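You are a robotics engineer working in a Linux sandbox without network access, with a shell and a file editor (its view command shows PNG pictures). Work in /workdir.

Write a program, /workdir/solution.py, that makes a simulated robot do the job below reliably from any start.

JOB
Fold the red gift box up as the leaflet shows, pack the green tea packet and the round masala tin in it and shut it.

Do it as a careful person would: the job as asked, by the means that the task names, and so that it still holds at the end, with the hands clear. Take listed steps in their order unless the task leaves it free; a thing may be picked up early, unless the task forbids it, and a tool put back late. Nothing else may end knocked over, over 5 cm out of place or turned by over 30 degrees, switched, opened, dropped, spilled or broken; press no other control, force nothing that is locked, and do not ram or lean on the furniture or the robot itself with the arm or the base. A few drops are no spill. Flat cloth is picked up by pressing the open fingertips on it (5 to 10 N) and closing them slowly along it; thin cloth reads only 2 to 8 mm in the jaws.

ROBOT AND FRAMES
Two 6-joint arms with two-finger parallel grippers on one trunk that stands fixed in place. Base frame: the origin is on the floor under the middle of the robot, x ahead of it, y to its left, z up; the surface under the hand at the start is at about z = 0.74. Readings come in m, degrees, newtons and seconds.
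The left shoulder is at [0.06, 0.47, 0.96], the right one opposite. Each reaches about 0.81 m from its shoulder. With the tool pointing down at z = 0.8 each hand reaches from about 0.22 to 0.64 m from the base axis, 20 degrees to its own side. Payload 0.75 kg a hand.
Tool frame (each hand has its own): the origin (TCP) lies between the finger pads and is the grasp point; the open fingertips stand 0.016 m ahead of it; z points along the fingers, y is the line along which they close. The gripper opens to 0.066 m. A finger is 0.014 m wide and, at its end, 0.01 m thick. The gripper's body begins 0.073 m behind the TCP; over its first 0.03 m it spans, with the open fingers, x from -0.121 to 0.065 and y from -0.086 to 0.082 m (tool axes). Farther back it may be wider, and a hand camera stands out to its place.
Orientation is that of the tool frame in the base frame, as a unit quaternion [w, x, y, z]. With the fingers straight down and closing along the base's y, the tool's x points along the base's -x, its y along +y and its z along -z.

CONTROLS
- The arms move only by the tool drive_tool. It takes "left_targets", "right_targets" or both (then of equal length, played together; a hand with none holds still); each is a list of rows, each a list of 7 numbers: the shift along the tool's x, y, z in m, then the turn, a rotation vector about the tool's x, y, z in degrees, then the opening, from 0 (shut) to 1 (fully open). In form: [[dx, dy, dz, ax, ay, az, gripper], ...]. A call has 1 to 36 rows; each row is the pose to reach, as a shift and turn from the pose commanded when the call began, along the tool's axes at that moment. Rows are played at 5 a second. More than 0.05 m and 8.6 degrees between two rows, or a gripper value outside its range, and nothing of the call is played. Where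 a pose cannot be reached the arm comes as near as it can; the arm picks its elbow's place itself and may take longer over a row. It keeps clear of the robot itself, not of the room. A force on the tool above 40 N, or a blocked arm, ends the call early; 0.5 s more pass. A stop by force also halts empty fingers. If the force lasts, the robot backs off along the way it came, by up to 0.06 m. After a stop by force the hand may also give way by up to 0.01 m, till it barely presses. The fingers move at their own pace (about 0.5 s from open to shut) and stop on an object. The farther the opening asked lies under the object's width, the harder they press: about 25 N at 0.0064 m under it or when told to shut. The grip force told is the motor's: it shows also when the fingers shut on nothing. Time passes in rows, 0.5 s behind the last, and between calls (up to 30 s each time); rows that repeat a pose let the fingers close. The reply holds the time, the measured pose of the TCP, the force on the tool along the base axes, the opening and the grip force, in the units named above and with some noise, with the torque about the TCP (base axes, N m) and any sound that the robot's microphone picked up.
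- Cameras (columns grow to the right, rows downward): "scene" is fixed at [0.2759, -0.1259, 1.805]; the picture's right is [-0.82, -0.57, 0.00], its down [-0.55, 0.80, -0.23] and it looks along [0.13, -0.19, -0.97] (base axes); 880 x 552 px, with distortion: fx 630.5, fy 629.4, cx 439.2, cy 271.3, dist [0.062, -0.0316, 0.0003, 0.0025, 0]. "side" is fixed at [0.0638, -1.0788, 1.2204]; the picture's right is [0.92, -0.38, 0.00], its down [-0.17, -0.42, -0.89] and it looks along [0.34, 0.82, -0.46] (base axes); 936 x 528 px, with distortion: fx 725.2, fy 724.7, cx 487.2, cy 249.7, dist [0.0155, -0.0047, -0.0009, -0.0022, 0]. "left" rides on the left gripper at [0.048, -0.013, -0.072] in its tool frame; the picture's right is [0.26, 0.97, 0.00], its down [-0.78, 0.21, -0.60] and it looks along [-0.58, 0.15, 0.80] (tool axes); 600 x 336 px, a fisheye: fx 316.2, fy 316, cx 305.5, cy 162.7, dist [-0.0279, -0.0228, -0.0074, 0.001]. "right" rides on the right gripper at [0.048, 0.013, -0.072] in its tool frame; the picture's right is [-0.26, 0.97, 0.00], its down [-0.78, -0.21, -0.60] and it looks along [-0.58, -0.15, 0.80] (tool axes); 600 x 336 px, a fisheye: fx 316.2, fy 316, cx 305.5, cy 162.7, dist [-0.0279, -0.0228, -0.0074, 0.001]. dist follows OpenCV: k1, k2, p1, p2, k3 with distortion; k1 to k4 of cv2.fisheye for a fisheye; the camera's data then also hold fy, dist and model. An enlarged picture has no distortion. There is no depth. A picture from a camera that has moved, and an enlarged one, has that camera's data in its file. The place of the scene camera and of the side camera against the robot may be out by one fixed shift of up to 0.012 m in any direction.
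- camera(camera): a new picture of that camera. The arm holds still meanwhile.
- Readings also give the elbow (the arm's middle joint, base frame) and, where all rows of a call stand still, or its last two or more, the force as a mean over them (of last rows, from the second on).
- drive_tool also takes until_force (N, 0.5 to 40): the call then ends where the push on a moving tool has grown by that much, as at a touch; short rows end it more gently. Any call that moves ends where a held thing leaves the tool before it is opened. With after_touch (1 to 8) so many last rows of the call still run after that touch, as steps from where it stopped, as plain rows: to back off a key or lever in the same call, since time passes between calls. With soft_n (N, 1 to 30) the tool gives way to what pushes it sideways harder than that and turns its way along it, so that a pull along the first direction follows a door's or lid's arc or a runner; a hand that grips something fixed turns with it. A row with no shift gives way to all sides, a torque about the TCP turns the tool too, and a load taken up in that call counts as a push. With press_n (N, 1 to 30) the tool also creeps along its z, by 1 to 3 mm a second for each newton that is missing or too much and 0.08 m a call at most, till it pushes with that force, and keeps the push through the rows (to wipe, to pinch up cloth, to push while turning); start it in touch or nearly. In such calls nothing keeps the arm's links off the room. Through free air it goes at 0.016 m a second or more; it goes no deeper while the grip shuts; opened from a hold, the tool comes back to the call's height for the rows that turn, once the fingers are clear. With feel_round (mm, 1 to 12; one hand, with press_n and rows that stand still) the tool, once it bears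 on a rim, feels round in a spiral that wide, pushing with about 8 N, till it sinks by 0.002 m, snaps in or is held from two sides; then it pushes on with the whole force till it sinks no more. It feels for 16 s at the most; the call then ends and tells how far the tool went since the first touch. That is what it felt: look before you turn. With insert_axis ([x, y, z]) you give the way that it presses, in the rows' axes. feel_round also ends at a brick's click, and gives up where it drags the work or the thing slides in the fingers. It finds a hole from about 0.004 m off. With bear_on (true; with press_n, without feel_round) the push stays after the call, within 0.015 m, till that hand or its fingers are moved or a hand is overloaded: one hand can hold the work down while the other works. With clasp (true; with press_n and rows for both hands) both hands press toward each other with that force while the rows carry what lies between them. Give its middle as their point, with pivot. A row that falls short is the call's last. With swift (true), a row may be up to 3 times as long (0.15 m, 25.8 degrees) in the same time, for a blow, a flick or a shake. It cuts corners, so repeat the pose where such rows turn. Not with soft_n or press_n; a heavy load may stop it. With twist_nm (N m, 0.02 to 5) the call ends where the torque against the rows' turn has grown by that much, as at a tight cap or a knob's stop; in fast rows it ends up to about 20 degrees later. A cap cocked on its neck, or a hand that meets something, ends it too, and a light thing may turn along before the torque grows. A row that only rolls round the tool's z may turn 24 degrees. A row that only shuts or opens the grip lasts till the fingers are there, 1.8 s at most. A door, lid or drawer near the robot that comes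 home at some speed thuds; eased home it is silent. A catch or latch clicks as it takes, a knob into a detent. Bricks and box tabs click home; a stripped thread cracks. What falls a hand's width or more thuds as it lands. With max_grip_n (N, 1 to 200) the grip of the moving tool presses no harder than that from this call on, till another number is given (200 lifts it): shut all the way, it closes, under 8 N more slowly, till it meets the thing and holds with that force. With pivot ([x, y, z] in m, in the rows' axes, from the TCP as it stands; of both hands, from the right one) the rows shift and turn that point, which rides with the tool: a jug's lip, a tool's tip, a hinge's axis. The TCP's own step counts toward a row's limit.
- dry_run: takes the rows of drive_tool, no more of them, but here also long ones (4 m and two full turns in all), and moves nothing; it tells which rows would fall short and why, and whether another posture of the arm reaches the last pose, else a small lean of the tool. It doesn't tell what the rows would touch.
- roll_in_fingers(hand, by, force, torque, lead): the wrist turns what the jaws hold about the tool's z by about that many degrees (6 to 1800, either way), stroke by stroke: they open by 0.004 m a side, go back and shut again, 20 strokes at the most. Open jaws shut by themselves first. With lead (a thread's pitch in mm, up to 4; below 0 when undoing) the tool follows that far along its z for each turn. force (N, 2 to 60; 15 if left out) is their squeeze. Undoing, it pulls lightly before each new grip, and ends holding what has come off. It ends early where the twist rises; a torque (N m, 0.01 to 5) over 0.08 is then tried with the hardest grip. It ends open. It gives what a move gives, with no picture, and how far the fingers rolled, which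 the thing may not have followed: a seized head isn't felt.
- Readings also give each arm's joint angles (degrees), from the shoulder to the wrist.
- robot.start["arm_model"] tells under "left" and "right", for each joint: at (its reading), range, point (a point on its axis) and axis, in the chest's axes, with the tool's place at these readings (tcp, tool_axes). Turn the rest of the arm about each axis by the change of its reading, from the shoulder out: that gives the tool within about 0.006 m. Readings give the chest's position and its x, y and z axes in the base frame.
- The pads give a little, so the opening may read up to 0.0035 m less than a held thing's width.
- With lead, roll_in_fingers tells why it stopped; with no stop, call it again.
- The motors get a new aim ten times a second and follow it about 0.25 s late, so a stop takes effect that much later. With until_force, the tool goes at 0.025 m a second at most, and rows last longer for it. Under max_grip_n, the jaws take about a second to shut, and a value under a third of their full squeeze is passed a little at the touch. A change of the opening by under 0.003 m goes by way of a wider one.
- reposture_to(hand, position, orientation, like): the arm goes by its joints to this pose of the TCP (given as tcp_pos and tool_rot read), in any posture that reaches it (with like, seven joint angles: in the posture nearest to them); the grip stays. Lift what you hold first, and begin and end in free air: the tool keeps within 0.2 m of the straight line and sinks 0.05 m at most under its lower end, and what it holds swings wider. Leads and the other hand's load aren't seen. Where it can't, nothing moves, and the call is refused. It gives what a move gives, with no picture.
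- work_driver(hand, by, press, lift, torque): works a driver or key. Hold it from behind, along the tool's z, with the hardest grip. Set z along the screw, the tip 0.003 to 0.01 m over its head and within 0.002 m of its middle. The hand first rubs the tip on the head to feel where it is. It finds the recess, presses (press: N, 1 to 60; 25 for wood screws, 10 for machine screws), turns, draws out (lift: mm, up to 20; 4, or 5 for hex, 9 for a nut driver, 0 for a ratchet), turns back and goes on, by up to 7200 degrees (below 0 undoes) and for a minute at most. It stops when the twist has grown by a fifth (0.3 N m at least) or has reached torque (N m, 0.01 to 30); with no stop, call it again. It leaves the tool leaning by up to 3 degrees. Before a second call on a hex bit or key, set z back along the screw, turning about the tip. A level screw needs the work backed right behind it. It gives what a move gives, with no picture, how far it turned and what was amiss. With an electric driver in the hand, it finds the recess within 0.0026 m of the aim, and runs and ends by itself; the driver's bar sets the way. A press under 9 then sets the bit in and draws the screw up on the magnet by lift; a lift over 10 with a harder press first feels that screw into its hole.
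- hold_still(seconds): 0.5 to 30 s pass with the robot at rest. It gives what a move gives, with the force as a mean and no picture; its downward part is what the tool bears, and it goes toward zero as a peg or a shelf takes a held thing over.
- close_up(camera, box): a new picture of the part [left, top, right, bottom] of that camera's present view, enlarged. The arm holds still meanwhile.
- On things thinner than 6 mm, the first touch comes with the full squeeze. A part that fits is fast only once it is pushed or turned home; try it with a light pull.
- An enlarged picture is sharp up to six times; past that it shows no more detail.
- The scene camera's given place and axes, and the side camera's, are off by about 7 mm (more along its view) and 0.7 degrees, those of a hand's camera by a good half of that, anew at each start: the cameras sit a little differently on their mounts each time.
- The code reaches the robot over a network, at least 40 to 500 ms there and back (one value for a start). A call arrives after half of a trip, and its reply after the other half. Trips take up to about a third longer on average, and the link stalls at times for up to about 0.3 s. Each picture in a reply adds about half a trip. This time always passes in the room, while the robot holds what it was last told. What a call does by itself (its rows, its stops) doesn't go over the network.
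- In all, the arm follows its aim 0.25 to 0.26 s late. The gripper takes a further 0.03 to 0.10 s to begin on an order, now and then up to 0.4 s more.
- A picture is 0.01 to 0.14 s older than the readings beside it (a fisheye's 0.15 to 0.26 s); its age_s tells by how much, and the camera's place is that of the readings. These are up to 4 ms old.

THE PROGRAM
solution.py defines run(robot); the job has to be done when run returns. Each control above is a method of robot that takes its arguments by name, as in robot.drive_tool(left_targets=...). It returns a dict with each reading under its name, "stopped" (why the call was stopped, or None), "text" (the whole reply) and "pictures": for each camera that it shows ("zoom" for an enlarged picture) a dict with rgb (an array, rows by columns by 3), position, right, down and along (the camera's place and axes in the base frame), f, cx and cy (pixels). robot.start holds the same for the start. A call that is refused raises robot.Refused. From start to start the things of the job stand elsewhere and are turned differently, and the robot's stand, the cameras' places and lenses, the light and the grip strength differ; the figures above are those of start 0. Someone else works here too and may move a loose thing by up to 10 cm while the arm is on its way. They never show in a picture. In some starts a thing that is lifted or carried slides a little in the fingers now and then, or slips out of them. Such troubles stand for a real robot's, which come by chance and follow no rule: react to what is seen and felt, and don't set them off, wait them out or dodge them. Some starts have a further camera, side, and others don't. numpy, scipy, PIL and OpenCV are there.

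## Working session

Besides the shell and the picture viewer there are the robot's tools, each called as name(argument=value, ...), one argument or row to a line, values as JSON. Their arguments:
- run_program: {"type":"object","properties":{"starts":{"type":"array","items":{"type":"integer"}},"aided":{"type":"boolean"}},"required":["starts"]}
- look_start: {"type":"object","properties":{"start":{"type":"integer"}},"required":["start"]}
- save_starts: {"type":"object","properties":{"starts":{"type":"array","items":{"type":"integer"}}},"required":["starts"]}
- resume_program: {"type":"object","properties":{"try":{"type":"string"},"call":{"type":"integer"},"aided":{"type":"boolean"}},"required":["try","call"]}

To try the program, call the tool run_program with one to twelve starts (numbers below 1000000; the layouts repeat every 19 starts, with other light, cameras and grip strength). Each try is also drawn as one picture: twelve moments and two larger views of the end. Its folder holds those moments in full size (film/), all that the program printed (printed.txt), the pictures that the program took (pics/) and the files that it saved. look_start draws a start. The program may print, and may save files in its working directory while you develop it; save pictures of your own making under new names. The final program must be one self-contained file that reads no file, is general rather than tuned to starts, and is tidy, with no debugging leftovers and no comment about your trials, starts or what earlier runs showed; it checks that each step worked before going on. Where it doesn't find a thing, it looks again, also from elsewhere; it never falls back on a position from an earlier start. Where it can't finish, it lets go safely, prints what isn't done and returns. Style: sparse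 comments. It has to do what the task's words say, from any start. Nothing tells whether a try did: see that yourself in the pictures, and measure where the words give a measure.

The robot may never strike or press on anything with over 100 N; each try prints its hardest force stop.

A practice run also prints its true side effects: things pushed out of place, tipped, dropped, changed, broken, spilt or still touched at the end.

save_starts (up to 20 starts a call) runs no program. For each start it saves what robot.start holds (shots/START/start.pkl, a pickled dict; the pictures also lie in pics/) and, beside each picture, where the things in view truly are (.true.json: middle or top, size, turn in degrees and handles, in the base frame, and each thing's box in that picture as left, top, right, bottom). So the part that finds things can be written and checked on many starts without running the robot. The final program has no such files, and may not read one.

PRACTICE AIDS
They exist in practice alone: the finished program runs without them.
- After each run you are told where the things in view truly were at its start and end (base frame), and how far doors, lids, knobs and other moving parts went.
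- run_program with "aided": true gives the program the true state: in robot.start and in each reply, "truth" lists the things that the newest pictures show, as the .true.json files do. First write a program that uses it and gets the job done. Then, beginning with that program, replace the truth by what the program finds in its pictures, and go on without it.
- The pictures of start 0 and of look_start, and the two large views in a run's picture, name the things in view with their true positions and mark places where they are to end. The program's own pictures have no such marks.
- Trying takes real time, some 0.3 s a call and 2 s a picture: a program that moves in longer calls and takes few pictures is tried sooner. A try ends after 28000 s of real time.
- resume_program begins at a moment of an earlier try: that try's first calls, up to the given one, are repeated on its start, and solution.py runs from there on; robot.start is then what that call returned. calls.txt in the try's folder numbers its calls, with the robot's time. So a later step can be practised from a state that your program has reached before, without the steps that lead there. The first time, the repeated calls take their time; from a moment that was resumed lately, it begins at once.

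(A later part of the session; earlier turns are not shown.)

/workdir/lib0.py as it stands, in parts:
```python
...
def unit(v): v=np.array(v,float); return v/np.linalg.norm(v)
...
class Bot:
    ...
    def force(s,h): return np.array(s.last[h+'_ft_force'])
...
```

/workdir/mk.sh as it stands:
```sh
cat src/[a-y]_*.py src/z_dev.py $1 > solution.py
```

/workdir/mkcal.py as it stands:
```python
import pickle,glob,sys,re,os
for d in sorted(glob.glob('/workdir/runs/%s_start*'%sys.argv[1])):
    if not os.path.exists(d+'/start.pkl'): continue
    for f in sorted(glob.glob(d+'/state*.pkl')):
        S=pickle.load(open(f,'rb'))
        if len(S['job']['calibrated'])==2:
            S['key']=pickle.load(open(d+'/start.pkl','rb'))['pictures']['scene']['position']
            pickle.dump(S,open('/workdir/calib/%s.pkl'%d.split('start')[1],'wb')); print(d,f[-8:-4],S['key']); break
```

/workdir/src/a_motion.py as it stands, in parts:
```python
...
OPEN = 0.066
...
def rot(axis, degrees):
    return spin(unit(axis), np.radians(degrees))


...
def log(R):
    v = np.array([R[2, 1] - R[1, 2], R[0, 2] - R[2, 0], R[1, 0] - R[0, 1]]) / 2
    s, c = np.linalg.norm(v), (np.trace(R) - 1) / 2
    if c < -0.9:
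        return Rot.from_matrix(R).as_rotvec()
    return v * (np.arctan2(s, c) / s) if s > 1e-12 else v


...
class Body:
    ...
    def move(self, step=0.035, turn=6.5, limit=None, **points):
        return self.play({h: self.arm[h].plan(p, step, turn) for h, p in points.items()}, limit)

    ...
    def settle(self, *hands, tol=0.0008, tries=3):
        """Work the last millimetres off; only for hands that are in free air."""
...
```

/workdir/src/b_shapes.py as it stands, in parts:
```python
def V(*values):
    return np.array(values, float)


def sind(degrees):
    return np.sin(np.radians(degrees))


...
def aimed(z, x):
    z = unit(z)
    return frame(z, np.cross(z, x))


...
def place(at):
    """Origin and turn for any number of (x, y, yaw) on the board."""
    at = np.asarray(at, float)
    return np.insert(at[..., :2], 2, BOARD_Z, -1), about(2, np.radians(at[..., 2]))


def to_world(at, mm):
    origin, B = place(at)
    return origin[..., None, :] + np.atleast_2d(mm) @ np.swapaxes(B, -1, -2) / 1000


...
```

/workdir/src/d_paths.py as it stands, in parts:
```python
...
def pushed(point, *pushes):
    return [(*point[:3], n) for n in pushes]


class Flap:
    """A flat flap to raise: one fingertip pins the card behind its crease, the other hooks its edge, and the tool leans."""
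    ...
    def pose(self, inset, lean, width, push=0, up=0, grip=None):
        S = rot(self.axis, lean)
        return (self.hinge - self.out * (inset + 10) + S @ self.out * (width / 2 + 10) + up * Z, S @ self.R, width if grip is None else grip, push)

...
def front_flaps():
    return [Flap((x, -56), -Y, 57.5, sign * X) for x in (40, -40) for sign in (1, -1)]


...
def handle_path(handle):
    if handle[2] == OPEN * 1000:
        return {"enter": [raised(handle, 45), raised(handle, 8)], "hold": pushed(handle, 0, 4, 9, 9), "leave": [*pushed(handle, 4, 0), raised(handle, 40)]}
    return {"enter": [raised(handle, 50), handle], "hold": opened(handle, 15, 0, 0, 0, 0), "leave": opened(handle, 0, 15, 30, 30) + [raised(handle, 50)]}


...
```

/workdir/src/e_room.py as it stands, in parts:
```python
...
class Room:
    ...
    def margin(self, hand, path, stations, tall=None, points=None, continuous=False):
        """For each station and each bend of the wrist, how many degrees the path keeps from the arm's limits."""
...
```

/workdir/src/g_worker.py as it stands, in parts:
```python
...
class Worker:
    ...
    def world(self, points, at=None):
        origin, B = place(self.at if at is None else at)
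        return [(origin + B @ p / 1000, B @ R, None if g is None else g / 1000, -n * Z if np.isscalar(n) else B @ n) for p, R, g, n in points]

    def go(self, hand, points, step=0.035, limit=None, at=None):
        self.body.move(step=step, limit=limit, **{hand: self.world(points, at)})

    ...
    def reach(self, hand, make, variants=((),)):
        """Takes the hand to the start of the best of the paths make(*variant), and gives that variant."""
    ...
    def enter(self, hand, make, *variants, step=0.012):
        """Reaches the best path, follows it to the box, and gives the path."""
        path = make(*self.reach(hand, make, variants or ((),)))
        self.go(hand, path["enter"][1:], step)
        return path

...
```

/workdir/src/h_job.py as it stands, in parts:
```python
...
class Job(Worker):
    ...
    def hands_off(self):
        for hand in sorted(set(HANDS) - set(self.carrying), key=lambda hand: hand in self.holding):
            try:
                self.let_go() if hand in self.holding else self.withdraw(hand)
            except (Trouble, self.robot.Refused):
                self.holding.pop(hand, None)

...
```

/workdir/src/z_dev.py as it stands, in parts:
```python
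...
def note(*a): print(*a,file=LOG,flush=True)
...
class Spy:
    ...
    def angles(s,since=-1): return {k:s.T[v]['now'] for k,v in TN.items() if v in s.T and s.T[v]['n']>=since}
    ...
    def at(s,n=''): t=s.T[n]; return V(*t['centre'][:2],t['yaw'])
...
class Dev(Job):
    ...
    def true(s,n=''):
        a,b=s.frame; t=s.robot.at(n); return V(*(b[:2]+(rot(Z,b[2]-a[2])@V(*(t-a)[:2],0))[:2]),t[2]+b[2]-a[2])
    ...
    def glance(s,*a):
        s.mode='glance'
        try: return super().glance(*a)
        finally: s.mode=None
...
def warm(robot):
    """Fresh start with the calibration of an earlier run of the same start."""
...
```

run_program(
  starts=[15,7,10],
  aided=true,
)

```text
start 15: the program ran to its end; ended at 301 s after 243 calls; force stops 0; side effects: none; picture: runs/067_start15/film.png
truly, at the start (base frame, m): red gift box middle [0.458, -0.163, 0.747], turned 153.0 degrees; green tea packet middle [0.392, 0.211, 0.754], turned 59.0 degrees; red gift box inside top [0.456, -0.166, 0.748], turned 153.0 degrees; round masala tin middle [0.31, 0.088, 0.754], turned 177.0 degrees; red gift box back wall middle [0.418, -0.238, 0.747], turned to -0.0 degrees (shut 90.0, open 0.0); red gift box right back ear middle [0.323, -0.187, 0.747], turned to 0.0 degrees (shut 90.0, open 0.0); red gift box lid middle [0.38, -0.313, 0.747], turned to -0.0 degrees (shut 90.0, open 0.0); grey work board middle [0.453, -0.165, 0.743], turned -89.0 degrees; red gift box right lid wing middle [0.291, -0.269, 0.747], turned to 0.0 degrees (shut 90.0, open 0.0); red gift box right outer wall middle [0.355, -0.11, 0.747], turned to 0.0 degrees (shut 90.0, open 0.0); red gift box left back ear middle [0.515, -0.287, 0.747], turned to 0.0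 degrees (shut 90.0, open 0.0); red gift box right wall top middle [0.328, -0.096, 0.747], turned to -0.0 degrees (shut 90.0, open 0.0); red gift box left lid wing middle [0.467, -0.36, 0.747], turned to 0.0 degrees (shut 90.0, open 0.0); red gift box right front ear middle [0.4, -0.039, 0.747], turned to -0.0 degrees (shut 90.0, open 0.0); red gift box tuck flap middle [0.343, -0.384, 0.747], turned to -0.0 degrees (shut 90.0, open 0.0); red gift box left outer wall middle [0.56, -0.216, 0.747], turned to 0.0 degrees (shut 90.0, open 0.0)
truly, at the end (base frame, m): red gift box middle [0.45, -0.169, 0.747], turned 156.0 degrees; green tea packet middle [0.392, 0.211, 0.754], turned 59.0 degrees; red gift box inside top [0.448, -0.172, 0.748], turned 156.0 degrees; round masala tin middle [0.31, 0.088, 0.754], turned 177.0 degrees; red gift box right back ear middle [0.318, -0.202, 0.747], turned to 0.6 degrees (shut 90.0, open 0.0); red gift box right outer wall middle [0.345, -0.123, 0.747], turned to 0.1 degrees (shut 90.0, open 0.0); red gift box right wall top middle [0.316, -0.11, 0.747], turned to 0.9 degrees (shut 90.0, open 0.0); red gift box right lid wing middle [0.291, -0.285, 0.747], turned to 0.4 degrees (shut 90.0, open 0.0); red gift box right inner wall middle [0.288, -0.098, 0.748], turned to 0.5 degrees (shut 90.0, open 0.0); red gift box back wall middle [0.416, -0.247, 0.747], turned to -0.0 degrees (shut 90.0, open 0.0); grey work board middle [0.453, -0.165, 0.743], turned -89.0 degrees; red gift box lid middle [0.382, -0.323, 0.747], turned to 0.0 degrees (shut 90.0, open 0.0); red gift box right front ear middle [0.384, -0.049, 0.747], turned to 0.1 degrees (shut 90.0, open 0.0); red gift box front wall middle [0.484, -0.091, 0.747], turned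 to 0.4 degrees (shut 90.0, open 0.0); red gift box tuck flap middle [0.35, -0.397, 0.747], turned to -0.0 degrees (shut 90.0, open 0.0); red gift box left back ear middle [0.516, -0.288, 0.747], turned to 0.1 degrees (shut 90.0, open 0.0)
truly, parts that move: red gift box back wall turns from 90 (shut) to 0 (open) degrees: -0 at the start, -0 to 0.1 on the way, -0 at the end; red gift box right back ear turns from 90 (shut) to 0 (open) degrees: 0 at the start, 0 to 11.6 on the way, 0.6 at the end; red gift box lid turns from 90 (shut) to 0 (open) degrees: -0 at the start, -0 to 0.1 on the way, 0 at the end; red gift box right lid wing turns from 90 (shut) to 0 (open) degrees: 0 at the start, 0 to 0.4 on the way, 0.4 at the end; red gift box right outer wall turns from 90 (shut) to 0 (open) degrees: 0 at the start, -0.1 to 0.1 on the way, 0.1 at the end; red gift box left back ear turns from 90 (shut) to 0 (open) degrees: 0 at the start, 0 to 0.1 on the way, 0.1 at the end; red gift box right wall top turns from 90 (shut) to 0 (open) degrees: -0 at the start, -0.1 to 6 on the way, 0.9 at the end; red gift box left lid wing turns from 90 (shut) to 0 (open) degrees: 0 at the start, 0 to 0 on the way, 0 at the end

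start 7: the program ran to its end; ended at 183 s after 151 calls; force stops 0; side effects: none; picture: runs/067_start7/film.png
truly, at the start (base frame, m): red gift box middle [0.388, -0.01, 0.747], turned -141.0 degrees; green tea packet middle [0.297, 0.306, 0.754], turned -74.0 degrees; red gift box inside top [0.391, -0.013, 0.748], turned -141.0 degrees; round masala tin middle [0.416, 0.219, 0.754], turned 25.0 degrees; red gift box right outer wall middle [0.299, -0.082, 0.747], turned to 0.0 degrees (shut 90.0, open 0.0); grey work board middle [0.407, -0.082, 0.743], turned -90.0 degrees; red gift box right back ear middle [0.356, -0.143, 0.747], turned to 0.0 degrees (shut 90.0, open 0.0); red gift box right wall top middle [0.274, -0.102, 0.747], turned to -0.0 degrees (shut 90.0, open 0.0); red gift box back wall middle [0.441, -0.076, 0.747], turned to -0.0 degrees (shut 90.0, open 0.0); red gift box right front ear middle [0.252, -0.013, 0.747], turned to -0.0 degrees (shut 90.0, open 0.0); red gift box front wall middle [0.335, 0.056, 0.747], turned to 0.0 degrees (shut 90.0, open 0.0); red gift box right inner wall middle [0.25, -0.121, 0.747], turned to -0.0 degrees (shut 90.0, open 0.0); red gift box right lid wing middle [0.418, -0.205, 0.747], turned to 0.0 degrees (shut 90.0, open 0.0); red gift box lid middle [0.494, -0.141, 0.747], turned to -0.0 degrees (shut 90.0, open 0.0); red gift box left outer wall middle [0.477, 0.062, 0.747], turned to 0.0 degrees (shut 90.0, open 0.0); red gift box left back ear middle [0.524, -0.007, 0.747], turned to 0.0 degrees (shut 90.0, open 0.0)
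truly, at the end (base frame, m): red gift box middle [0.391, -0.016, 0.747], turned -140.0 degrees; green tea packet middle [0.297, 0.306, 0.754], turned -74.0 degrees; red gift box inside top [0.393, -0.019, 0.748], turned -140.0 degrees; round masala tin middle [0.416, 0.219, 0.754], turned 25.0 degrees; red gift box right inner wall middle [0.255, -0.13, 0.747], turned to -0.0 degrees (shut 90.0, open 0.0); red gift box right wall top middle [0.279, -0.11, 0.747], turned to 0.0 degrees (shut 90.0, open 0.0); red gift box right outer wall middle [0.303, -0.09, 0.747], turned to 0.0 degrees (shut 90.0, open 0.0); red gift box right front ear middle [0.254, -0.022, 0.747], turned to 0.1 degrees (shut 90.0, open 0.0); red gift box right back ear middle [0.362, -0.149, 0.747], turned to 0.1 degrees (shut 90.0, open 0.0); grey work board middle [0.407, -0.082, 0.743], turned -90.0 degrees; red gift box right lid wing middle [0.425, -0.21, 0.747], turned to 0.0 degrees (shut 90.0, open 0.0); red gift box front wall middle [0.336, 0.049, 0.747], turned to 0.9 degrees (shut 90.0, open 0.0); red gift box back wall middle [0.445, -0.081, 0.747], turned to 0.0 degrees (shut 90.0, open 0.0); red gift box lid middle [0.5, -0.145, 0.747], turned to -0.0 degrees (shut 90.0, open 0.0); red gift box left outer wall middle [0.478, 0.058, 0.747], turned to 0.0 degrees (shut 90.0, open 0.0); red gift box left front ear middle [0.419, 0.118, 0.747], turned to 0.1 degrees (shut 90.0, open 0.0)
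truly, parts that move: red gift box right outer wall turns from 90 (shut) to 0 (open) degrees: 0 at the start, 0 to 0.1 on the way, 0 at the end; red gift box right back ear turns from 90 (shut) to 0 (open) degrees: 0 at the start, 0 to 0.1 on the way, 0.1 at the end; red gift box right wall top turns from 90 (shut) to 0 (open) degrees: -0 at the start, -0 to -0 on the way, 0 at the end; red gift box back wall turns from 90 (shut) to 0 (open) degrees: -0 at the start, -0 to -0 on the way, 0 at the end; red gift box right front ear turns from 90 (shut) to 0 (open) degrees: -0 at the start, -0 to 0.1 on the way, 0.1 at the end; red gift box front wall turns from 90 (shut) to 0 (open) degrees: 0 at the start, 0 to 11.3 on the way, 0.9 at the end; red gift box right inner wall turns from 90 (shut) to 0 (open) degrees: -0 at the start, -0 to -0 on the way, -0 at the end; red gift box right lid wing turns from 90 (shut) to 0 (open) degrees: 0 at the start, 0 to 0 on the way, 0 at the end

start 10: the program ran to its end; ended at 287 s after 235 calls; force stops 0; side effects: none; picture: runs/067_start10/film.png
truly, at the start (base frame, m): red gift box middle [0.303, -0.187, 0.747], turned -158.0 degrees; green tea packet middle [0.579, 0.129, 0.754], turned 48.0 degrees; red gift box inside top [0.305, -0.191, 0.748], turned -158.0 degrees; round masala tin middle [0.47, 0.064, 0.754], turned -68.0 degrees; grey work board middle [0.371, -0.204, 0.743], turned -135.0 degrees; red gift box left outer wall middle [0.41, -0.144, 0.747], turned to 0.0 degrees (shut 90.0, open 0.0); red gift box back wall middle [0.335, -0.266, 0.747], turned to -0.0 degrees (shut 90.0, open 0.0); red gift box left back ear middle [0.435, -0.224, 0.747], turned to 0.0 degrees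 (shut 90.0, open 0.0); red gift box left wall top middle [0.439, -0.133, 0.747], turned to -0.0 degrees (shut 90.0, open 0.0); red gift box left inner wall middle [0.468, -0.121, 0.747], turned to -0.0 degrees (shut 90.0, open 0.0); red gift box left front ear middle [0.372, -0.07, 0.747], turned to -0.0 degrees (shut 90.0, open 0.0); red gift box front wall middle [0.272, -0.109, 0.747], turned to 0.0 degrees (shut 90.0, open 0.0); red gift box left lid wing middle [0.459, -0.308, 0.747], turned to 0.0 degrees (shut 90.0, open 0.0); red gift box lid middle [0.367, -0.344, 0.747], turned to -0.0 degrees (shut 90.0, open 0.0); red gift box right back ear middle [0.234, -0.305, 0.747], turned to 0.0 degrees (shut 90.0, open 0.0); red gift box right outer wall middle [0.197, -0.23, 0.747], turned to 0.0 degrees (shut 90.0, open 0.0)
truly, at the end (base frame, m): red gift box middle [0.286, -0.204, 0.747], turned -158.0 degrees; green tea packet middle [0.579, 0.129, 0.754], turned 48.0 degrees; red gift box inside top [0.288, -0.208, 0.748], turned -158.0 degrees; round masala tin middle [0.47, 0.064, 0.754], turned -68.0 degrees; red gift box left back ear middle [0.418, -0.241, 0.747], turned to 0.2 degrees (shut 90.0, open 0.0); grey work board middle [0.371, -0.205, 0.743], turned -135.0 degrees; red gift box left outer wall middle [0.393, -0.161, 0.747], turned to 0.0 degrees (shut 90.0, open 0.0); red gift box left wall top middle [0.422, -0.149, 0.747], turned to 0.5 degrees (shut 90.0, open 0.0); red gift box left lid wing middle [0.442, -0.325, 0.747], turned to 0.2 degrees (shut 90.0, open 0.0); red gift box left inner wall middle [0.451, -0.138, 0.748], turned to 0.4 degrees (shut 90.0, open 0.0); red gift box back wall middle [0.318, -0.283, 0.747], turned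 to -0.0 degrees (shut 90.0, open 0.0); red gift box lid middle [0.349, -0.361, 0.747], turned to 0.1 degrees (shut 90.0, open 0.0); red gift box left front ear middle [0.356, -0.086, 0.747], turned to 0.1 degrees (shut 90.0, open 0.0); red gift box front wall middle [0.255, -0.125, 0.747], turned to 0.5 degrees (shut 90.0, open 0.0); red gift box tuck flap middle [0.379, -0.436, 0.747], turned to -0.0 degrees (shut 90.0, open 0.0); red gift box right back ear middle [0.217, -0.321, 0.747], turned to 0.1 degrees (shut 90.0, open 0.0)
truly, parts that move: red gift box left outer wall turns from 90 (shut) to 0 (open) degrees: 0 at the start, -0.1 to 0.1 on the way, 0 at the end; red gift box back wall turns from 90 (shut) to 0 (open) degrees: -0 at the start, -0 to -0 on the way, -0 at the end; red gift box left back ear turns from 90 (shut) to 0 (open) degrees: 0 at the start, 0 to 11.7 on the way, 0.2 at the end; red gift box left wall top turns from 90 (shut) to 0 (open) degrees: -0 at the start, -0 to 5.3 on the way, 0.5 at the end; red gift box left inner wall turns from 90 (shut) to 0 (open) degrees: -0 at the start, -0 to 6 on the way, 0.4 at the end; red gift box left front ear turns from 90 (shut) to 0 (open) degrees: -0 at the start, -0 to 0.1 on the way, 0.1 at the end; red gift box front wall turns from 90 (shut) to 0 (open) degrees: 0 at the start, 0 to 1.1 on the way, 0.5 at the end; red gift box left lid wing turns from 90 (shut) to 0 (open) degrees: 0 at the start, 0 to 0.2 on the way, 0.2 at the end
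```

```bash
cd /workdir; cat runs/067_start15/log.txt | grep -v glance | sed 's/side [-0-9.]* //' | cut -c1-130 | head -64
```

```text
WARM /workdir/calib/15.pkl
FLAP front [ 40. -56.   2.] [45. 55. 49. -0. 76. 72.]
    sweep -4.0 lean -3.59 uA -3.4 uB 61.7 zA 4.65 zB -0.05 w 65.1/0 Fout -10 Fz 24 T 1.02
    sweep -3.5 lean -3.34 uA -4.0 uB 61.7 zA 4.32 zB -0.08 w 65.7/0 Fout 7 Fz 14 T 0.56
    sweep -3.0 lean -2.81 uA -4.2 uB 61.8 zA 3.74 zB 0.01 w 66.0/0 Fout 9 Fz 13 T 0.48
    sweep -2.5 lean -2.37 uA -4.4 uB 61.7 zA 3.08 zB -0.06 w 66.1/0 Fout 9 Fz 12 T 0.50
    sweep -2.0 lean -1.70 uA -4.6 uB 61.5 zA 2.18 zB -0.07 w 66.1/0 Fout 9 Fz 12 T 0.48
    sweep -1.5 lean -1.28 uA -4.6 uB 60.8 zA 1.85 zB 0.16 w 65.4/0 Fout 13 Fz 12 T -0.41
    sweep -1.0 lean -0.92 uA -4.3 uB 60.8 zA 1.95 zB 0.74 w 65.1/0 Fout 13 Fz 12 T -0.46
    sweep -0.5 lean -0.59 uA -4.4 uB 60.7 zA 1.86 zB 1.08 w 65.1/0 Fout 12 Fz 12 T -0.48
    sweep 0.0 lean -0.26 uA -4.4 uB 60.8 zA 1.87 zB 1.53 w 65.2/0 Fout 12 Fz 14 T -0.48
    sweep 0.5 lean 0.24 uA -5.2 uB 60.2 zA 1.69 zB 2.01 w 65.4/0 Fout 12 Fz 12 T -0.45
    sweep 1.0 lean 0.74 uA -5.7 uB 59.6 zA 1.62 zB 2.59 w 65.3/0 Fout 13 Fz 12 T -0.45
    sweep 1.5 lean 1.18 uA -5.7 uB 59.6 zA 1.57 zB 3.12 w 65.3/0 Fout 12 Fz 12 T -0.48
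  L -2.5 set   lean -2.65 uA -4.0 uB 61.4 zA 3.52 zB 0.04 w 65.4/0 Fout 4 Fz 15 T 0.50
       close lean -1.64 uA 4.4 uB 58.5 zA 1.89 zB 0.05 w 54.1/3 Fout 12 Fz 11 T -0.02
       up    lean 7.97 uA 1.8 uB 45.9 zA 1.78 zB 9.29 w 44.1/0 Fout 1 Fz 8 T -0.04 ANGLE 0.2 FAIL
  L -1.5 set   lean -0.96 uA -5.1 uB 60.2 zA 1.77 zB 0.51 w 65.3/0 Fout 8 Fz 11 T -0.41
       close lean -1.15 uA -5.3 uB 56.5 zA 1.66 zB 0.21 w 61.8/8 Fout 8 Fz 14 T -0.48
       up    lean 8.21 uA -5.9 uB 47.5 zA 1.65 zB 10.70 w 53.4/0 Fout 7 Fz 10 T -0.41 ANGLE 0.8 FAIL
  L -0.5 set   lean -0.87 uA -7.0 uB 58.5 zA 1.72 zB 0.57 w 65.5/0 Fout 10 Fz 13 T -0.54
       close lean -0.52 uA -7.1 uB 56.6 zA 1.62 zB 0.95 w 63.7/9 Fout 6 Fz 14 T -0.61
       up    lean 7.74 uA -7.6 uB 46.0 zA 1.51 zB 10.07 w 53.6/0 Fout 1 Fz 10 T -0.31 ANGLE 0.0 FAIL
  L 0.5 set   lean 0.64 uA -6.2 uB 58.8 zA 1.67 zB 2.52 w 65.0/0 Fout 11 Fz 13 T -0.51
       close lean 0.03 uA -5.0 uB 49.5 zA 1.92 zB 1.95 w 54.5/4 Fout 1 Fz 15 T -0.08
       up    lean 7.70 uA -4.0 uB 42.7 zA 1.77 zB 9.37 w 46.7/0 Fout 4 Fz 13 T -0.24 ANGLE 0.1 FAIL
FLAP ('inner', 1) [148.7   0.    2. ] [58. 30. 97.  0. 53. -7.]
    sweep -4.0 lean -3.87 uA -5.9 uB 59.7 zA 5.25 zB 0.15 w 65.6/0 Fout -2 Fz 25 T 0.91
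    sweep -3.5 lean -3.17 uA -6.1 uB 59.5 zA 4.26 zB 0.08 w 65.6/0 Fout -0 Fz 22 T 0.82
    sweep -3.0 lean -2.46 uA -6.0 uB 59.5 zA 3.36 zB 0.11 w 65.5/0 Fout -0 Fz 23 T 0.82
    sweep -2.5 lean -2.25 uA -5.9 uB 59.6 zA 3.00 zB 0.03 w 65.5/0 Fout -1 Fz 22 T 0.79
    sweep -2.0 lean -1.65 uA -6.0 uB 59.6 zA 2.26 zB 0.09 w 65.6/0 Fout 1 Fz 21 T 0.57
    sweep -1.5 lean -1.46 uA -6.2 uB 59.4 zA 1.94 zB 0.02 w 65.6/0 Fout -0 Fz 24 T 0.17
    sweep -1.0 lean -1.11 uA -6.2 uB 59.8 zA 1.69 zB 0.22 w 66.0/0 Fout 2 Fz 17 T -0.72
    sweep -0.5 lean -0.77 uA -6.3 uB 59.7 zA 1.76 zB 0.74 w 66.0/0 Fout 0 Fz 15 T -0.66
    sweep 0.0 lean -0.28 uA -6.2 uB 59.8 zA 1.83 zB 1.46 w 66.0/0 Fout 1 Fz 12 T -0.60
    sweep 0.5 lean 0.26 uA -6.2 uB 59.8 zA 1.95 zB 2.30 w 66.0/0 Fout 1 Fz 10 T -0.46
    sweep 1.0 lean 0.89 uA -6.0 uB 59.9 zA 1.64 zB 2.82 w 65.9/0 Fout -0 Fz 11 T -0.48
    sweep 1.5 lean 1.04 uA -6.0 uB 59.9 zA 1.63 zB 3.01 w 65.9/0 Fout 2 Fz 10 T -0.47
  L -2.5 set   lean -2.44 uA -7.2 uB 58.4 zA 3.12 zB -0.10 w 65.6/0 Fout -0 Fz 22 T 0.84
       close lean -1.79 uA 2.8 uB 58.3 zA 2.10 zB 0.06 w 55.5/7 Fout 2 Fz 23 T 0.44
       up    lean 8.63 uA 1.8 uB 57.1 zA 1.67 zB 11.46 w 55.3/6 Fout 4 Fz 15 T -0.55 ANGLE 7.2 OK
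  L -1.5 set   lean -1.47 uA -6.0 uB 59.7 zA 1.96 zB 0.01 w 65.7/0 Fout 1 Fz 24 T 0.19
       close lean -1.32 uA -3.7 uB 57.8 zA 1.70 zB 0.05 w 61.5/6 Fout 1 Fz 22 T -0.48
       up    lean 8.54 uA -4.3 uB 57.1 zA 1.46 zB 12.07 w 61.4/9 Fout 3 Fz 15 T -0.60 ANGLE 6.4 FAIL
  L -0.5 set   lean -0.90 uA -5.3 uB 60.7 zA 1.58 zB 0.38 w 66.0/0 Fout 1 Fz 15 T -0.60
       close lean -0.76 uA -4.8 uB 55.6 zA 1.73 zB 0.80 w 60.4/9 Fout -0 Fz 16 T -0.48
       up    lean 8.24 uA -4.6 uB 55.3 zA 1.61 zB 11.62 w 59.9/7 Fout 2 Fz 16 T -0.63 ANGLE 5.8 FAIL
  L 0.5 set   lean 0.50 uA -7.0 uB 58.7 zA 1.65 zB 2.30 w 65.7/0 Fout 1 Fz 18 T -0.73
       close lean 0.49 uA -7.2 uB 55.6 zA 1.66 zB 2.29 w 62.8/9 Fout 1 Fz 16 T -0.63
       up    lean 8.52 uA -7.1 uB 45.7 zA 1.60 zB 10.90 w 52.8/0 Fout 0 Fz 16 T -0.58 ANGLE 0.5 FAIL
('inner', -1) the right hand doesn't reach the box
FLAP ('back ear', 1) [83.3 79.   2. ] [ 46.  21. 113.  -0.  46. 160.]
    sweep -4.0 lean -4.03 uA -9.6 uB 56.0 zA 5.61 zB 0.30 w 65.6/0 Fout -0 Fz 29 T 1.10
    sweep -3.5 lean -3.27 uA -9.6 uB 55.9 zA 4.65 zB 0.34 w 65.5/0 Fout 2 Fz 27 T 1.00
    sweep -3.0 lean -2.78 uA -9.5 uB 56.0 zA 3.80 zB 0.14 w 65.5/0 Fout 1 Fz 24 T 0.91
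    sweep -2.5 lean -2.45 uA -9.6 uB 56.0 zA 3.38 zB 0.15 w 65.6/0 Fout 1 Fz 26 T 1.01
    sweep -2.0 lean -1.69 uA -9.6 uB 56.0 zA 2.52 zB 0.29 w 65.6/0 Fout 1 Fz 24 T 0.83
    sweep -1.5 lean -1.42 uA -9.7 uB 55.9 zA 2.14 zB 0.27 w 65.6/0 Fout 1 Fz 24 T 0.23
    sweep -1.0 lean -1.21 uA -9.7 uB 55.9 zA 1.98 zB 0.39 w 65.6/0 Fout 2 Fz 22 T -0.73
    sweep -0.5 lean -0.73 uA -9.6 uB 55.9 zA 1.74 zB 0.78 w 65.5/0 Fout 3 Fz 25 T -1.04
    sweep 0.0 lean -0.33 uA -9.7 uB 56.0 zA 1.86 zB 1.42 w 65.7/0 Fout 2 Fz 22 T -0.91
    sweep 0.5 lean 0.15 uA -10.0 uB 55.7 zA 1.52 zB 1.72 w 65.7/0 Fout 2 Fz 21 T -0.87
    sweep 1.0 lean 0.54 uA -9.9 uB 55.8 zA 1.64 zB 2.36 w 65.7/0 Fout 2 Fz 22 T -0.79
```

```bash
cd /workdir; f() { grep -v "glance\|sweep" | sed 's/side [-0-9.]* //; s/lean //; s/       / /' | cut -c1-130; }; cat runs/067_start15/log.txt | f | tail -13; cat runs/067_start7/log.txt | f;  cat runs/067_start10/log.txt | f
```

```text
  L -2.5 set   -2.17 uA -7.6 uB 57.7 zA 2.75 zB -0.10 w 65.3/0 Fout 1 Fz 25 T 0.94
 close -1.92 uA 4.8 uB 57.6 zA 2.12 zB 0.02 w 52.8/4 Fout 5 Fz 26 T 0.67
 up    9.10 uA 5.4 uB 56.7 zA 1.36 zB 11.06 w 51.3/6 Fout 7 Fz 21 T -0.66 ANGLE 11.6 OK
  L -1.5 set   -1.36 uA -8.8 uB 56.7 zA 1.89 zB 0.10 w 65.5/0 Fout 2 Fz 22 T 0.11
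 close -1.39 uA -6.3 uB 56.3 zA 1.86 zB 0.10 w 62.6/5 Fout 2 Fz 24 T -0.12
 up    8.21 uA -5.1 uB 45.8 zA 1.62 zB 10.32 w 50.9/0 Fout 2 Fz 14 T -0.53 ANGLE 0.1 FAIL
  L -0.5 set   -0.66 uA -8.0 uB 58.1 zA 1.65 zB 0.77 w 66.1/0 Fout 3 Fz 22 T -0.82
 close -0.55 uA -7.9 uB 51.1 zA 1.66 zB 0.99 w 59.0/9 Fout 2 Fz 22 T -0.78
 up    8.34 uA -7.6 uB 48.7 zA 1.55 zB 11.16 w 56.3/0 Fout 1 Fz 16 T -0.66 ANGLE 0.3 FAIL
  L 0.5 set   0.10 uA -7.8 uB 58.1 zA 1.43 zB 1.56 w 65.9/0 Fout 3 Fz 21 T -0.80
 close 0.15 uA -7.1 uB 51.6 zA 1.69 zB 1.87 w 58.7/7 Fout 1 Fz 20 T -0.64
 up    8.43 uA -5.2 uB 45.9 zA 1.67 zB 10.63 w 51.1/0 Fout 1 Fz 15 T -0.50 ANGLE 0.6 FAIL
END
WARM /workdir/calib/7.pkl
FLAP front [ 40. -56.   2.] [64. 51. 58. -0. 71. 25.]
  L -2.5 set   -1.92 uA -5.1 uB 60.7 zA 2.91 zB 0.37 w 65.8/0 Fout 3 Fz 14 T 0.47
 close -1.66 uA 4.9 uB 60.1 zA 2.13 zB 0.24 w 55.2/5 Fout 6 Fz 11 T 0.18
 up    8.42 uA 4.6 uB 50.9 zA 1.86 zB 10.10 w 46.3/0 Fout 5 Fz 9 T -0.36 ANGLE 0.9 FAIL
  L -1.5 set   -1.28 uA -6.2 uB 59.8 zA 1.79 zB 0.09 w 66.0/0 Fout 4 Fz 13 T -0.23
 close -1.20 uA -5.5 uB 57.7 zA 1.80 zB 0.27 w 63.2/6 Fout 2 Fz 12 T -0.46
 up    8.08 uA -5.1 uB 56.4 zA 1.89 zB 11.95 w 61.5/7 Fout 5 Fz 8 T -0.48 ANGLE 11.3 OK
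  L -0.5 set   -0.90 uA -6.0 uB 60.3 zA 1.69 zB 0.49 w 66.3/0 Fout 3 Fz 14 T -0.68
 close -0.68 uA -5.4 uB 57.6 zA 1.60 zB 0.73 w 63.0/9 Fout 3 Fz 14 T -0.61
 up    7.99 uA -5.4 uB 51.7 zA 1.67 zB 11.00 w 57.1/0 Fout 4 Fz 10 T -0.49 ANGLE 0.8 FAIL
  L 0.5 set   0.21 uA -5.3 uB 60.5 zA 1.72 zB 2.00 w 65.8/0 Fout 6 Fz 12 T -0.60
 close 0.47 uA -5.2 uB 57.3 zA 1.62 zB 2.22 w 62.5/8 Fout 3 Fz 13 T -0.54
 up    7.92 uA -4.6 uB 48.8 zA 1.59 zB 10.33 w 53.4/0 Fout 3 Fz 9 T -0.43 ANGLE 0.9 FAIL
FLAP ('inner', 1) [148.7   0.    2. ] [ 60.  23. 110.  -0.  47. -69.]
  TEXT 99 right hand out of reach, approached as far as the arm can: row 3 (row 3: the arm would meet the robot's body; short by 0
   TROUBLE a hand fell short of its aim
  TEXT 111 right hand out of reach, approached as far as the arm can: row 3 (row 3: the arm would meet the robot's body; short by 
   TROUBLE a hand fell short of its aim
  TEXT 123 right hand out of reach, approached as far as the arm can: row 3 (row 3: the arm would meet the robot's body; short by 
   TROUBLE a hand fell short of its aim
  TEXT 135 right hand out of reach, approached as far as the arm can: row 3 (row 3: the arm would meet the robot's body; short by 
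   TROUBLE a hand fell short of its aim
  TEXT 147 right hand out of reach, approached as far as the arm can: row 3 (row 3: the arm would meet the robot's body; short by 
   TROUBLE a hand fell short of its aim
('inner', -1) the right hand doesn't reach the box
('back ear', 1) the right hand doesn't reach the box
('back ear', -1) the right hand doesn't reach the box
END
WARM /workdir/calib/10.pkl
FLAP front [-40. -56.   2.] [56. 32. 94.  0. 54. 34.]
  L -2.5 set   -2.13 uA -5.8 uB 60.3 zA 3.17 zB 0.34 w 66.1/0 Fout 1 Fz 12 T 0.44
 close -1.71 uA 2.6 uB 58.2 zA 2.46 zB 0.50 w 55.6/4 Fout 5 Fz 11 T 0.15
 up    8.35 uA 1.1 uB 47.1 zA 1.70 zB 9.84 w 46.0/0 Fout 4 Fz 7 T -0.26 ANGLE 0.1 FAIL
  L -1.5 set   -1.47 uA -7.5 uB 58.5 zA 2.26 zB 0.31 w 66.0/0 Fout 3 Fz 12 T 0.04
 close -1.36 uA -6.1 uB 57.1 zA 2.16 zB 0.42 w 63.2/5 Fout 3 Fz 12 T -0.10
 up    8.19 uA -6.1 uB 52.1 zA 2.00 zB 11.71 w 58.2/0 Fout 5 Fz 7 T -0.29 ANGLE 0.9 FAIL
  L -0.5 set   -0.75 uA -4.5 uB 60.9 zA 1.82 zB 0.84 w 65.4/0 Fout 6 Fz 11 T -0.47
 close -0.62 uA -4.4 uB 56.8 zA 1.82 zB 1.05 w 61.2/8 Fout 4 Fz 13 T -0.52
 up    8.43 uA -4.0 uB 49.6 zA 1.81 zB 11.13 w 53.6/0 Fout 3 Fz 8 T -0.33 ANGLE 0.7 FAIL
  L 0.5 set   0.67 uA -4.9 uB 60.3 zA 1.86 zB 2.73 w 65.2/0 Fout 5 Fz 11 T -0.51
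 close 0.40 uA -5.1 uB 49.8 zA 2.14 zB 2.60 w 54.9/0 Fout -1 Fz 11 T -0.23
 up    8.15 uA -4.4 uB 42.0 zA 1.85 zB 9.84 w 46.4/0 Fout 0 Fz 9 T -0.42 ANGLE 0.1 FAIL
('inner', 1) the right hand doesn't reach the box
FLAP ('inner', -1) [-148.7    0.     2. ] [ 40.  46.  68.  -0.  67. -72.]
  L -2.5 set   -1.80 uA -4.7 uB 61.3 zA 3.09 zB 0.70 w 66.0/0 Fout 9 Fz 10 T 0.43
 close -1.68 uA 1.8 uB 56.9 zA 2.45 zB 0.54 w 55.1/4 Fout 11 Fz 10 T 0.20
 up    7.97 uA -3.2 uB 51.0 zA 2.41 zB 11.31 w 54.2/6 Fout 9 Fz 9 T -0.36 ANGLE 5.9 FAIL
  L -1.5 set   -1.72 uA -7.4 uB 58.3 zA 2.90 zB 0.63 w 65.7/0 Fout 2 Fz 13 T 0.61
 close -1.40 uA -4.0 uB 57.0 zA 2.44 zB 0.70 w 61.0/6 Fout 8 Fz 12 T -0.12
 up    7.55 uA -8.6 uB 51.9 zA 1.97 zB 11.23 w 60.5/4 Fout 9 Fz 7 T -0.36 ANGLE 5.6 FAIL
  L -0.5 set   -0.22 uA -3.8 uB 60.7 zA 1.96 zB 1.68 w 64.5/0 Fout 11 Fz 12 T -0.49
 close -0.31 uA -4.1 uB 55.3 zA 2.29 zB 1.92 w 59.4/7 Fout 4 Fz 15 T -0.42
 up    8.73 uA -6.0 uB 53.1 zA 1.95 zB 12.44 w 59.1/7 Fout 8 Fz 10 T -0.43 ANGLE 6.0 FAIL
  L 0.5 set   0.79 uA -4.5 uB 60.5 zA 2.20 zB 3.24 w 65.0/0 Fout 11 Fz 12 T -0.47
 close 0.35 uA -5.1 uB 54.9 zA 1.98 zB 2.41 w 60.0/8 Fout 5 Fz 14 T -0.49
 up    8.54 uA -6.0 uB 53.4 zA 2.02 zB 12.33 w 59.4/8 Fout 8 Fz 9 T -0.40 ANGLE 5.3 FAIL
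('back ear', 1) the right hand doesn't reach the box
FLAP ('back ear', -1) [-83.3  79.    2. ] [ 33.  29.  99.   0.  52. 101.]
  L -2.5 set   -1.87 uA -6.6 uB 59.4 zA 2.90 zB 0.42 w 66.0/0 Fout 6 Fz 12 T 0.50
 close -1.45 uA -0.5 uB 53.7 zA 2.19 zB 0.56 w 54.2/7 Fout 7 Fz 11 T -0.07
 up    8.11 uA -5.6 uB 48.4 zA 2.00 zB 11.02 w 54.0/6 Fout 8 Fz 8 T -0.33 ANGLE 11.0 OK
  L -1.5 set   -1.45 uA -8.6 uB 57.2 zA 2.13 zB 0.20 w 65.8/0 Fout 6 Fz 12 T 0.24
 close -1.33 uA -6.4 uB 53.4 zA 1.97 zB 0.34 w 59.8/6 Fout 5 Fz 12 T -0.41
 up    7.97 uA -9.1 uB 50.4 zA 1.86 zB 11.50 w 59.5/4 Fout 6 Fz 8 T -0.39 ANGLE 11.7 OK
  L -0.5 set   -0.73 uA -9.4 uB 56.3 zA 1.96 zB 0.99 w 65.7/0 Fout 6 Fz 12 T -0.53
 close -0.98 uA -9.4 uB 51.0 zA 1.86 zB 0.66 w 60.4/8 Fout 1 Fz 12 T -0.33
 up    7.56 uA -9.1 uB 41.9 zA 1.93 zB 9.96 w 51.0/0 Fout 3 Fz 10 T -0.40 ANGLE 0.1 FAIL
  L 0.5 set   0.84 uA -7.3 uB 58.3 zA 1.79 zB 2.89 w 65.6/0 Fout 7 Fz 13 T -0.50
 close 0.13 uA -6.2 uB 47.0 zA 1.92 zB 2.07 w 53.2/5 Fout -2 Fz 14 T 0.03
 up    7.85 uA -5.2 uB 39.3 zA 1.76 zB 9.20 w 44.5/0 Fout 0 Fz 10 T -0.23 ANGLE 0.1 FAIL
END
```

```bash
cd /workdir
grep -m1 "TEXT" runs/067_start7/log.txt
cat > e53.py <<'EOF'
def state(d,flap):
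    arm=d.arm['right']; p,R=arm.pose(); o,B=place(d.at); p=(p-o)@B*1000; R=B.T@R
    z=-R[:,2]; lean=np.degrees(np.arctan2(-(z@flap.out),z[2]))
    w=arm.width*1000; u=(p-flap.hinge)@flap.out
    F=arm.force@B
    return '[%.2f u %.1f %.1f z %.1f %.1f w %.1f/%.0f T %.1f]'%(lean,u-w/2,u+w/2,p[2]-(w/2+5)*sind(lean),p[2]+(w/2+5)*sind(lean),w,d.body.reply['right_grip_force'],arm.torque@B@flap.axis)
def trial(d,flap,name,push,lim1,lim2,under,slow):
    length=flap.length; inset=min(9,(66-length)/2+1); arm=d.arm['right']; L=-2.2; out=[]
    d.go('right',[flap.pose(inset,L,66,up=9)],0.02,200); d.glance('right'); d.go('right',[flap.pose(inset,L,66,up=9)]); d.body.settle('right')
    d.go('right',[flap.pose(inset,L,66,n,up) for n,up in ((0,2),(push/3,0.5),(push,0),(push,0))],0.004)
    while L<0.5 and arm.torque@place(d.at)[1]@flap.axis>-0.05:
        L+=0.25; d.go('right',[flap.pose(inset,L,66,push)])
    out+=['L%.2f'%L,state(d,flap)]
    g=length+inset-under
    d.go('right',[flap.pose(inset,L,66,push,0,g)]*6,limit=lim1); out+=[state(d,flap)]
    w=arm.width*1000; inset2=w+1.5-length
    leans=[L]*2+list(np.arange(L+slow,2.5,slow))+[4,6.5,9,9]
    d.go('right',[flap.pose(inset2,lean,w+1.5,push,0,g if lim2>50 else w-9) for lean in leans],limit=lim2); a=d.robot.angles().get(name)
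    note('  ',push,lim1,lim2,under,slow,*out,state(d,flap),'OK' if a and a>5 else 'FAIL')
    d.go('right',[flap.pose(inset2,9,66,5)]*3+[flap.pose(inset2,6,66,0,10)],limit=200)
def drag(d,handle,shift,turn,mu,N=12):
    hand='right'; arm=d.arm[hand]
    path=handle_path(handle); d.enter(hand,lambda: path); a0=d.at.copy(); t0=d.true()
    d.go(hand,pushed(handle,0,N/2,N,N),0.004)
    p0,R0,_,_=d.world([handle])[0]; note('   T',(arm.torque@R0).round(2),'F',arm.force.round())
    way=unit(shift) if np.any(shift) else 0*Z; n=int(max(np.linalg.norm(shift)/0.008,abs(turn)/3))
    rows=[(p0+shift*t,rot(Z,turn*t)@R0,OPEN,N*(mu*way-Z)) for t in np.r_[np.linspace(0,1,n+1),1]]
    d.body.move(right=rows); p,R=arm.pose()
    lag=(rows[-1][0]-p)*1000; note('   T',(arm.torque@R0).round(2),'F',arm.force.round(),'lag',lag.round(1),'rot lag',np.degrees(log(rows[-1][1]@R.T)).round(1))
    d.body.move(step=0.015,right=[(p,R,OPEN,-4*Z),(p,R,OPEN,0*Z),(p+0.04*Z,R)])
    t1=d.true(); moved=(to_world(t1,handle[0])-to_world(t0,handle[0]))[0]*1000
    note('  DRAG',handle[0],'asked',shift[:2]*1000,turn,'mu',mu,'N',N,'got',moved[:2].round(),round(t1[2]-t0[2]))
    d.at=t1
def run(robot):
    try:
        d=warm(robot); n=0
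        for name,flaps in (('front',front_flaps()),):
            flap,=d.reach('right',Flap.path,[(f,) for f in flaps])
            note('FLAP',name,flap.hinge,np.degrees(d.arm['right'].aim).round())
            for rep in range(2):
              for v in ((16,16,8,9,0.5),(16,16,16,9,1),(16,200,200,5,1),(12,12,5,9,0.5),(20,22,10,10,1)):
                try: trial(d,flap,name,*v)
                except Trouble as e: note('   TROUBLE',e); d.hands_off()
            d.go('right',flap.path()[:1])
        for x,y,a,g in ((115,0,0,66),(177,0,0,66),(-115,0,0,66),(0,0,0,66)):
            hs=[(V(x,y,2),aimed(-Z,sg*X),66,0) for sg in (1,-1)]
            m=[d.room.margin('right',handle_path(h),d.at[None]).max() for h in hs]; h=hs[int(np.argmax(m))]
            if max(m)<8: continue
            for shift,turn,mu in ((V(0,0,0),15,0),(V(0.02,-0.03,0),0,0.5),(V(-0.02,0.03,0),-15,0.5)):
                try: drag(d,h,shift,turn,mu)
                except Trouble as e: note('   TROUBLE',e); d.hands_off()
    except Exception: note(traceback.format_exc())
    note('END')
EOF
sh mk.sh e53.py
```

```text
  TEXT 99 right hand out of reach, approached as far as the arm can: row 3 (row 3: the arm would meet the robot's body; short by 0.01 m and 1.0 degrees)
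```

run_program(
  starts=[15,4],
  aided=true,
)

```text
start 15: the program ran to its end; ended at 311 s after 281 calls; force stops 0; side effects: none; picture: runs/068_start15/film.png
truly, at the start (base frame, m): red gift box middle [0.458, -0.163, 0.747], turned 153.0 degrees; green tea packet middle [0.392, 0.211, 0.754], turned 59.0 degrees; red gift box inside top [0.456, -0.166, 0.748], turned 153.0 degrees; round masala tin middle [0.31, 0.088, 0.754], turned 177.0 degrees; red gift box back wall middle [0.418, -0.238, 0.747], turned to -0.0 degrees (shut 90.0, open 0.0); red gift box right back ear middle [0.323, -0.187, 0.747], turned to 0.0 degrees (shut 90.0, open 0.0); red gift box lid middle [0.38, -0.313, 0.747], turned to -0.0 degrees (shut 90.0, open 0.0); grey work board middle [0.453, -0.165, 0.743], turned -89.0 degrees; red gift box right lid wing middle [0.291, -0.269, 0.747], turned to 0.0 degrees (shut 90.0, open 0.0); red gift box right outer wall middle [0.355, -0.11, 0.747], turned to 0.0 degrees (shut 90.0, open 0.0); red gift box left back ear middle [0.515, -0.287, 0.747], turned to 0.0 degrees (shut 90.0, open 0.0); red gift box right wall top middle [0.328, -0.096, 0.747], turned to -0.0 degrees (shut 90.0, open 0.0); red gift box left lid wing middle [0.467, -0.36, 0.747], turned to 0.0 degrees (shut 90.0, open 0.0); red gift box right front ear middle [0.4, -0.039, 0.747], turned to -0.0 degrees (shut 90.0, open 0.0); red gift box tuck flap middle [0.343, -0.384, 0.747], turned to -0.0 degrees (shut 90.0, open 0.0); red gift box left outer wall middle [0.56, -0.216, 0.747], turned to 0.0 degrees (shut 90.0, open 0.0)
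truly, at the end (base frame, m): red gift box middle [0.417, -0.204, 0.747], turned 174.0 degrees; green tea packet middle [0.392, 0.211, 0.754], turned 59.0 degrees; red gift box inside top [0.417, -0.208, 0.748], turned 174.0 degrees; round masala tin middle [0.31, 0.088, 0.754], turned 177.0 degrees; grey work board middle [0.453, -0.165, 0.743], turned -89.0 degrees; red gift box front wall middle [0.426, -0.12, 0.747], turned to 0.3 degrees (shut 90.0, open 0.0); red gift box back wall middle [0.409, -0.288, 0.747], turned to 0.0 degrees (shut 90.0, open 0.0); red gift box right outer wall middle [0.303, -0.192, 0.747], turned to 0.0 degrees (shut 90.0, open 0.0); red gift box left outer wall middle [0.532, -0.216, 0.747], turned to 0.0 degrees (shut 90.0, open 0.0); red gift box right front ear middle [0.318, -0.11, 0.747], turned to 0.1 degrees (shut 90.0, open 0.0); red gift box left front ear middle [0.533, -0.132, 0.747], turned to 0.2 degrees (shut 90.0, open 0.0); red gift box right back ear middle [0.301, -0.276, 0.747], turned to 0.2 degrees (shut 90.0, open 0.0); red gift box right wall top middle [0.272, -0.189, 0.747], turned to -0.2 degrees (shut 90.0, open 0.0); red gift box left back ear middle [0.516, -0.298, 0.747], turned to 0.2 degrees (shut 90.0, open 0.0); red gift box left wall top middle [0.563, -0.219, 0.747], turned to 0.1 degrees (shut 90.0, open 0.0); red gift box right inner wall middle [0.241, -0.186, 0.747], turned to 0.2 degrees (shut 90.0, open 0.0)
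truly, parts that move: red gift box back wall turns from 90 (shut) to 0 (open) degrees: -0 at the start, -0.1 to -0 on the way, 0 at the end; red gift box right back ear turns from 90 (shut) to 0 (open) degrees: 0 at the start, 0 to 0.2 on the way, 0.2 at the end; red gift box lid turns from 90 (shut) to 0 (open) degrees: -0 at the start, -0.1 to -0 on the way, 0 at the end; red gift box right lid wing turns from 90 (shut) to 0 (open) degrees: 0 at the start, 0 to 0.1 on the way, 0.1 at the end; red gift box right outer wall turns from 90 (shut) to 0 (open) degrees: 0 at the start, -0.1 to 0.3 on the way, 0 at the end; red gift box left back ear turns from 90 (shut) to 0 (open) degrees: 0 at the start, 0 to 0.2 on the way, 0.2 at the end; red gift box right wall top turns from 90 (shut) to 0 (open) degrees: -0 at the start, -0.4 to 0.6 on the way, -0.2 at the end; red gift box left lid wing turns from 90 (shut) to 0 (open) degrees: 0 at the start, 0 to 0.1 on the way, 0.1 at the end

start 4: the program ran to its end; ended at 412 s after 270 calls; force stops 0; side effects: none; picture: runs/068_start4/film.png
truly, at the start (base frame, m): red gift box middle [0.424, -0.071, 0.747], turned -139.0 degrees; green tea packet middle [0.298, 0.289, 0.754], turned -87.0 degrees; red gift box inside top [0.426, -0.074, 0.748], turned -139.0 degrees; round masala tin middle [0.539, 0.296, 0.754], turned 106.0 degrees; red gift box right front ear middle [0.287, -0.078, 0.747], turned to -0.0 degrees (shut 90.0, open 0.0); red gift box left front ear middle [0.452, 0.063, 0.747], turned to -0.0 degrees (shut 90.0, open 0.0); red gift box right outer wall middle [0.336, -0.146, 0.747], turned to 0.0 degrees (shut 90.0, open 0.0); red gift box right wall top middle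 [0.312, -0.166, 0.747], turned to -0.0 degrees (shut 90.0, open 0.0); red gift box front wall middle [0.369, -0.007, 0.747], turned to 0.0 degrees (shut 90.0, open 0.0); red gift box right inner wall middle [0.289, -0.186, 0.747], turned to -0.0 degrees (shut 90.0, open 0.0); red gift box right back ear middle [0.396, -0.205, 0.747], turned to 0.0 degrees (shut 90.0, open 0.0); grey work board middle [0.453, -0.003, 0.743], turned -91.0 degrees; red gift box left wall top middle [0.535, 0.024, 0.747], turned to -0.0 degrees (shut 90.0, open 0.0); red gift box left outer wall middle [0.511, 0.004, 0.747], turned to 0.0 degrees (shut 90.0, open 0.0); red gift box left inner wall middle [0.558, 0.044, 0.747], turned to -0.0 degrees (shut 90.0, open 0.0); red gift box back wall middle [0.479, -0.136, 0.747], turned to -0.0 degrees (shut 90.0, open 0.0)
truly, at the end (base frame, m): red gift box middle [0.416, -0.099, 0.747], turned -130.0 degrees; green tea packet middle [0.298, 0.289, 0.754], turned -87.0 degrees; red gift box inside top [0.419, -0.101, 0.748], turned -130.0 degrees; round masala tin middle [0.539, 0.296, 0.754], turned 106.0 degrees; red gift box front wall middle [0.351, -0.044, 0.747], turned to 0.3 degrees (shut 90.0, open 0.0); red gift box back wall middle [0.481, -0.153, 0.747], turned to 0.0 degrees (shut 90.0, open 0.0); grey work board middle [0.453, -0.003, 0.743], turned -91.0 degrees; red gift box left outer wall middle [0.49, -0.01, 0.747], turned to 0.0 degrees (shut 90.0, open 0.0); red gift box right outer wall middle [0.342, -0.187, 0.747], turned to 0.3 degrees (shut 90.0, open 0.0); red gift box left front ear middle [0.421, 0.038, 0.747], turned to 0.2 degrees (shut 90.0, open 0.0); red gift box left back ear middle [0.549, -0.069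, 0.747], turned to 0.2 degrees (shut 90.0, open 0.0); red gift box right front ear middle [0.283, -0.128, 0.747], turned to 0.3 degrees (shut 90.0, open 0.0); red gift box left wall top middle [0.51, 0.014, 0.747], turned to -0.0 degrees (shut 90.0, open 0.0); red gift box right back ear middle [0.411, -0.235, 0.747], turned to 0.2 degrees (shut 90.0, open 0.0); red gift box right wall top middle [0.322, -0.211, 0.747], turned to -0.1 degrees (shut 90.0, open 0.0); red gift box lid middle [0.546, -0.207, 0.747], turned to -0.1 degrees (shut 90.0, open 0.0)
truly, parts that move: red gift box right front ear turns from 90 (shut) to 0 (open) degrees: -0 at the start, -0 to 0.4 on the way, 0.3 at the end; red gift box left front ear turns from 90 (shut) to 0 (open) degrees: -0 at the start, -0 to 0.2 on the way, 0.2 at the end; red gift box right outer wall turns from 90 (shut) to 0 (open) degrees: 0 at the start, -0.1 to 0.4 on the way, 0.3 at the end; red gift box right wall top turns from 90 (shut) to 0 (open) degrees: -0 at the start, -0.5 to 0.6 on the way, -0.1 at the end; red gift box front wall turns from 90 (shut) to 0 (open) degrees: 0 at the start, 0 to 11.1 on the way, 0.3 at the end; red gift box right inner wall turns from 90 (shut) to 0 (open) degrees: -0 at the start, -0.1 to 0.5 on the way, 0.3 at the end; red gift box right back ear turns from 90 (shut) to 0 (open) degrees: 0 at the start, 0 to 0.2 on the way, 0.2 at the end; red gift box left wall top turns from 90 (shut) to 0 (open) degrees: -0 at the start, -0 to -0 on the way, -0 at the end
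```

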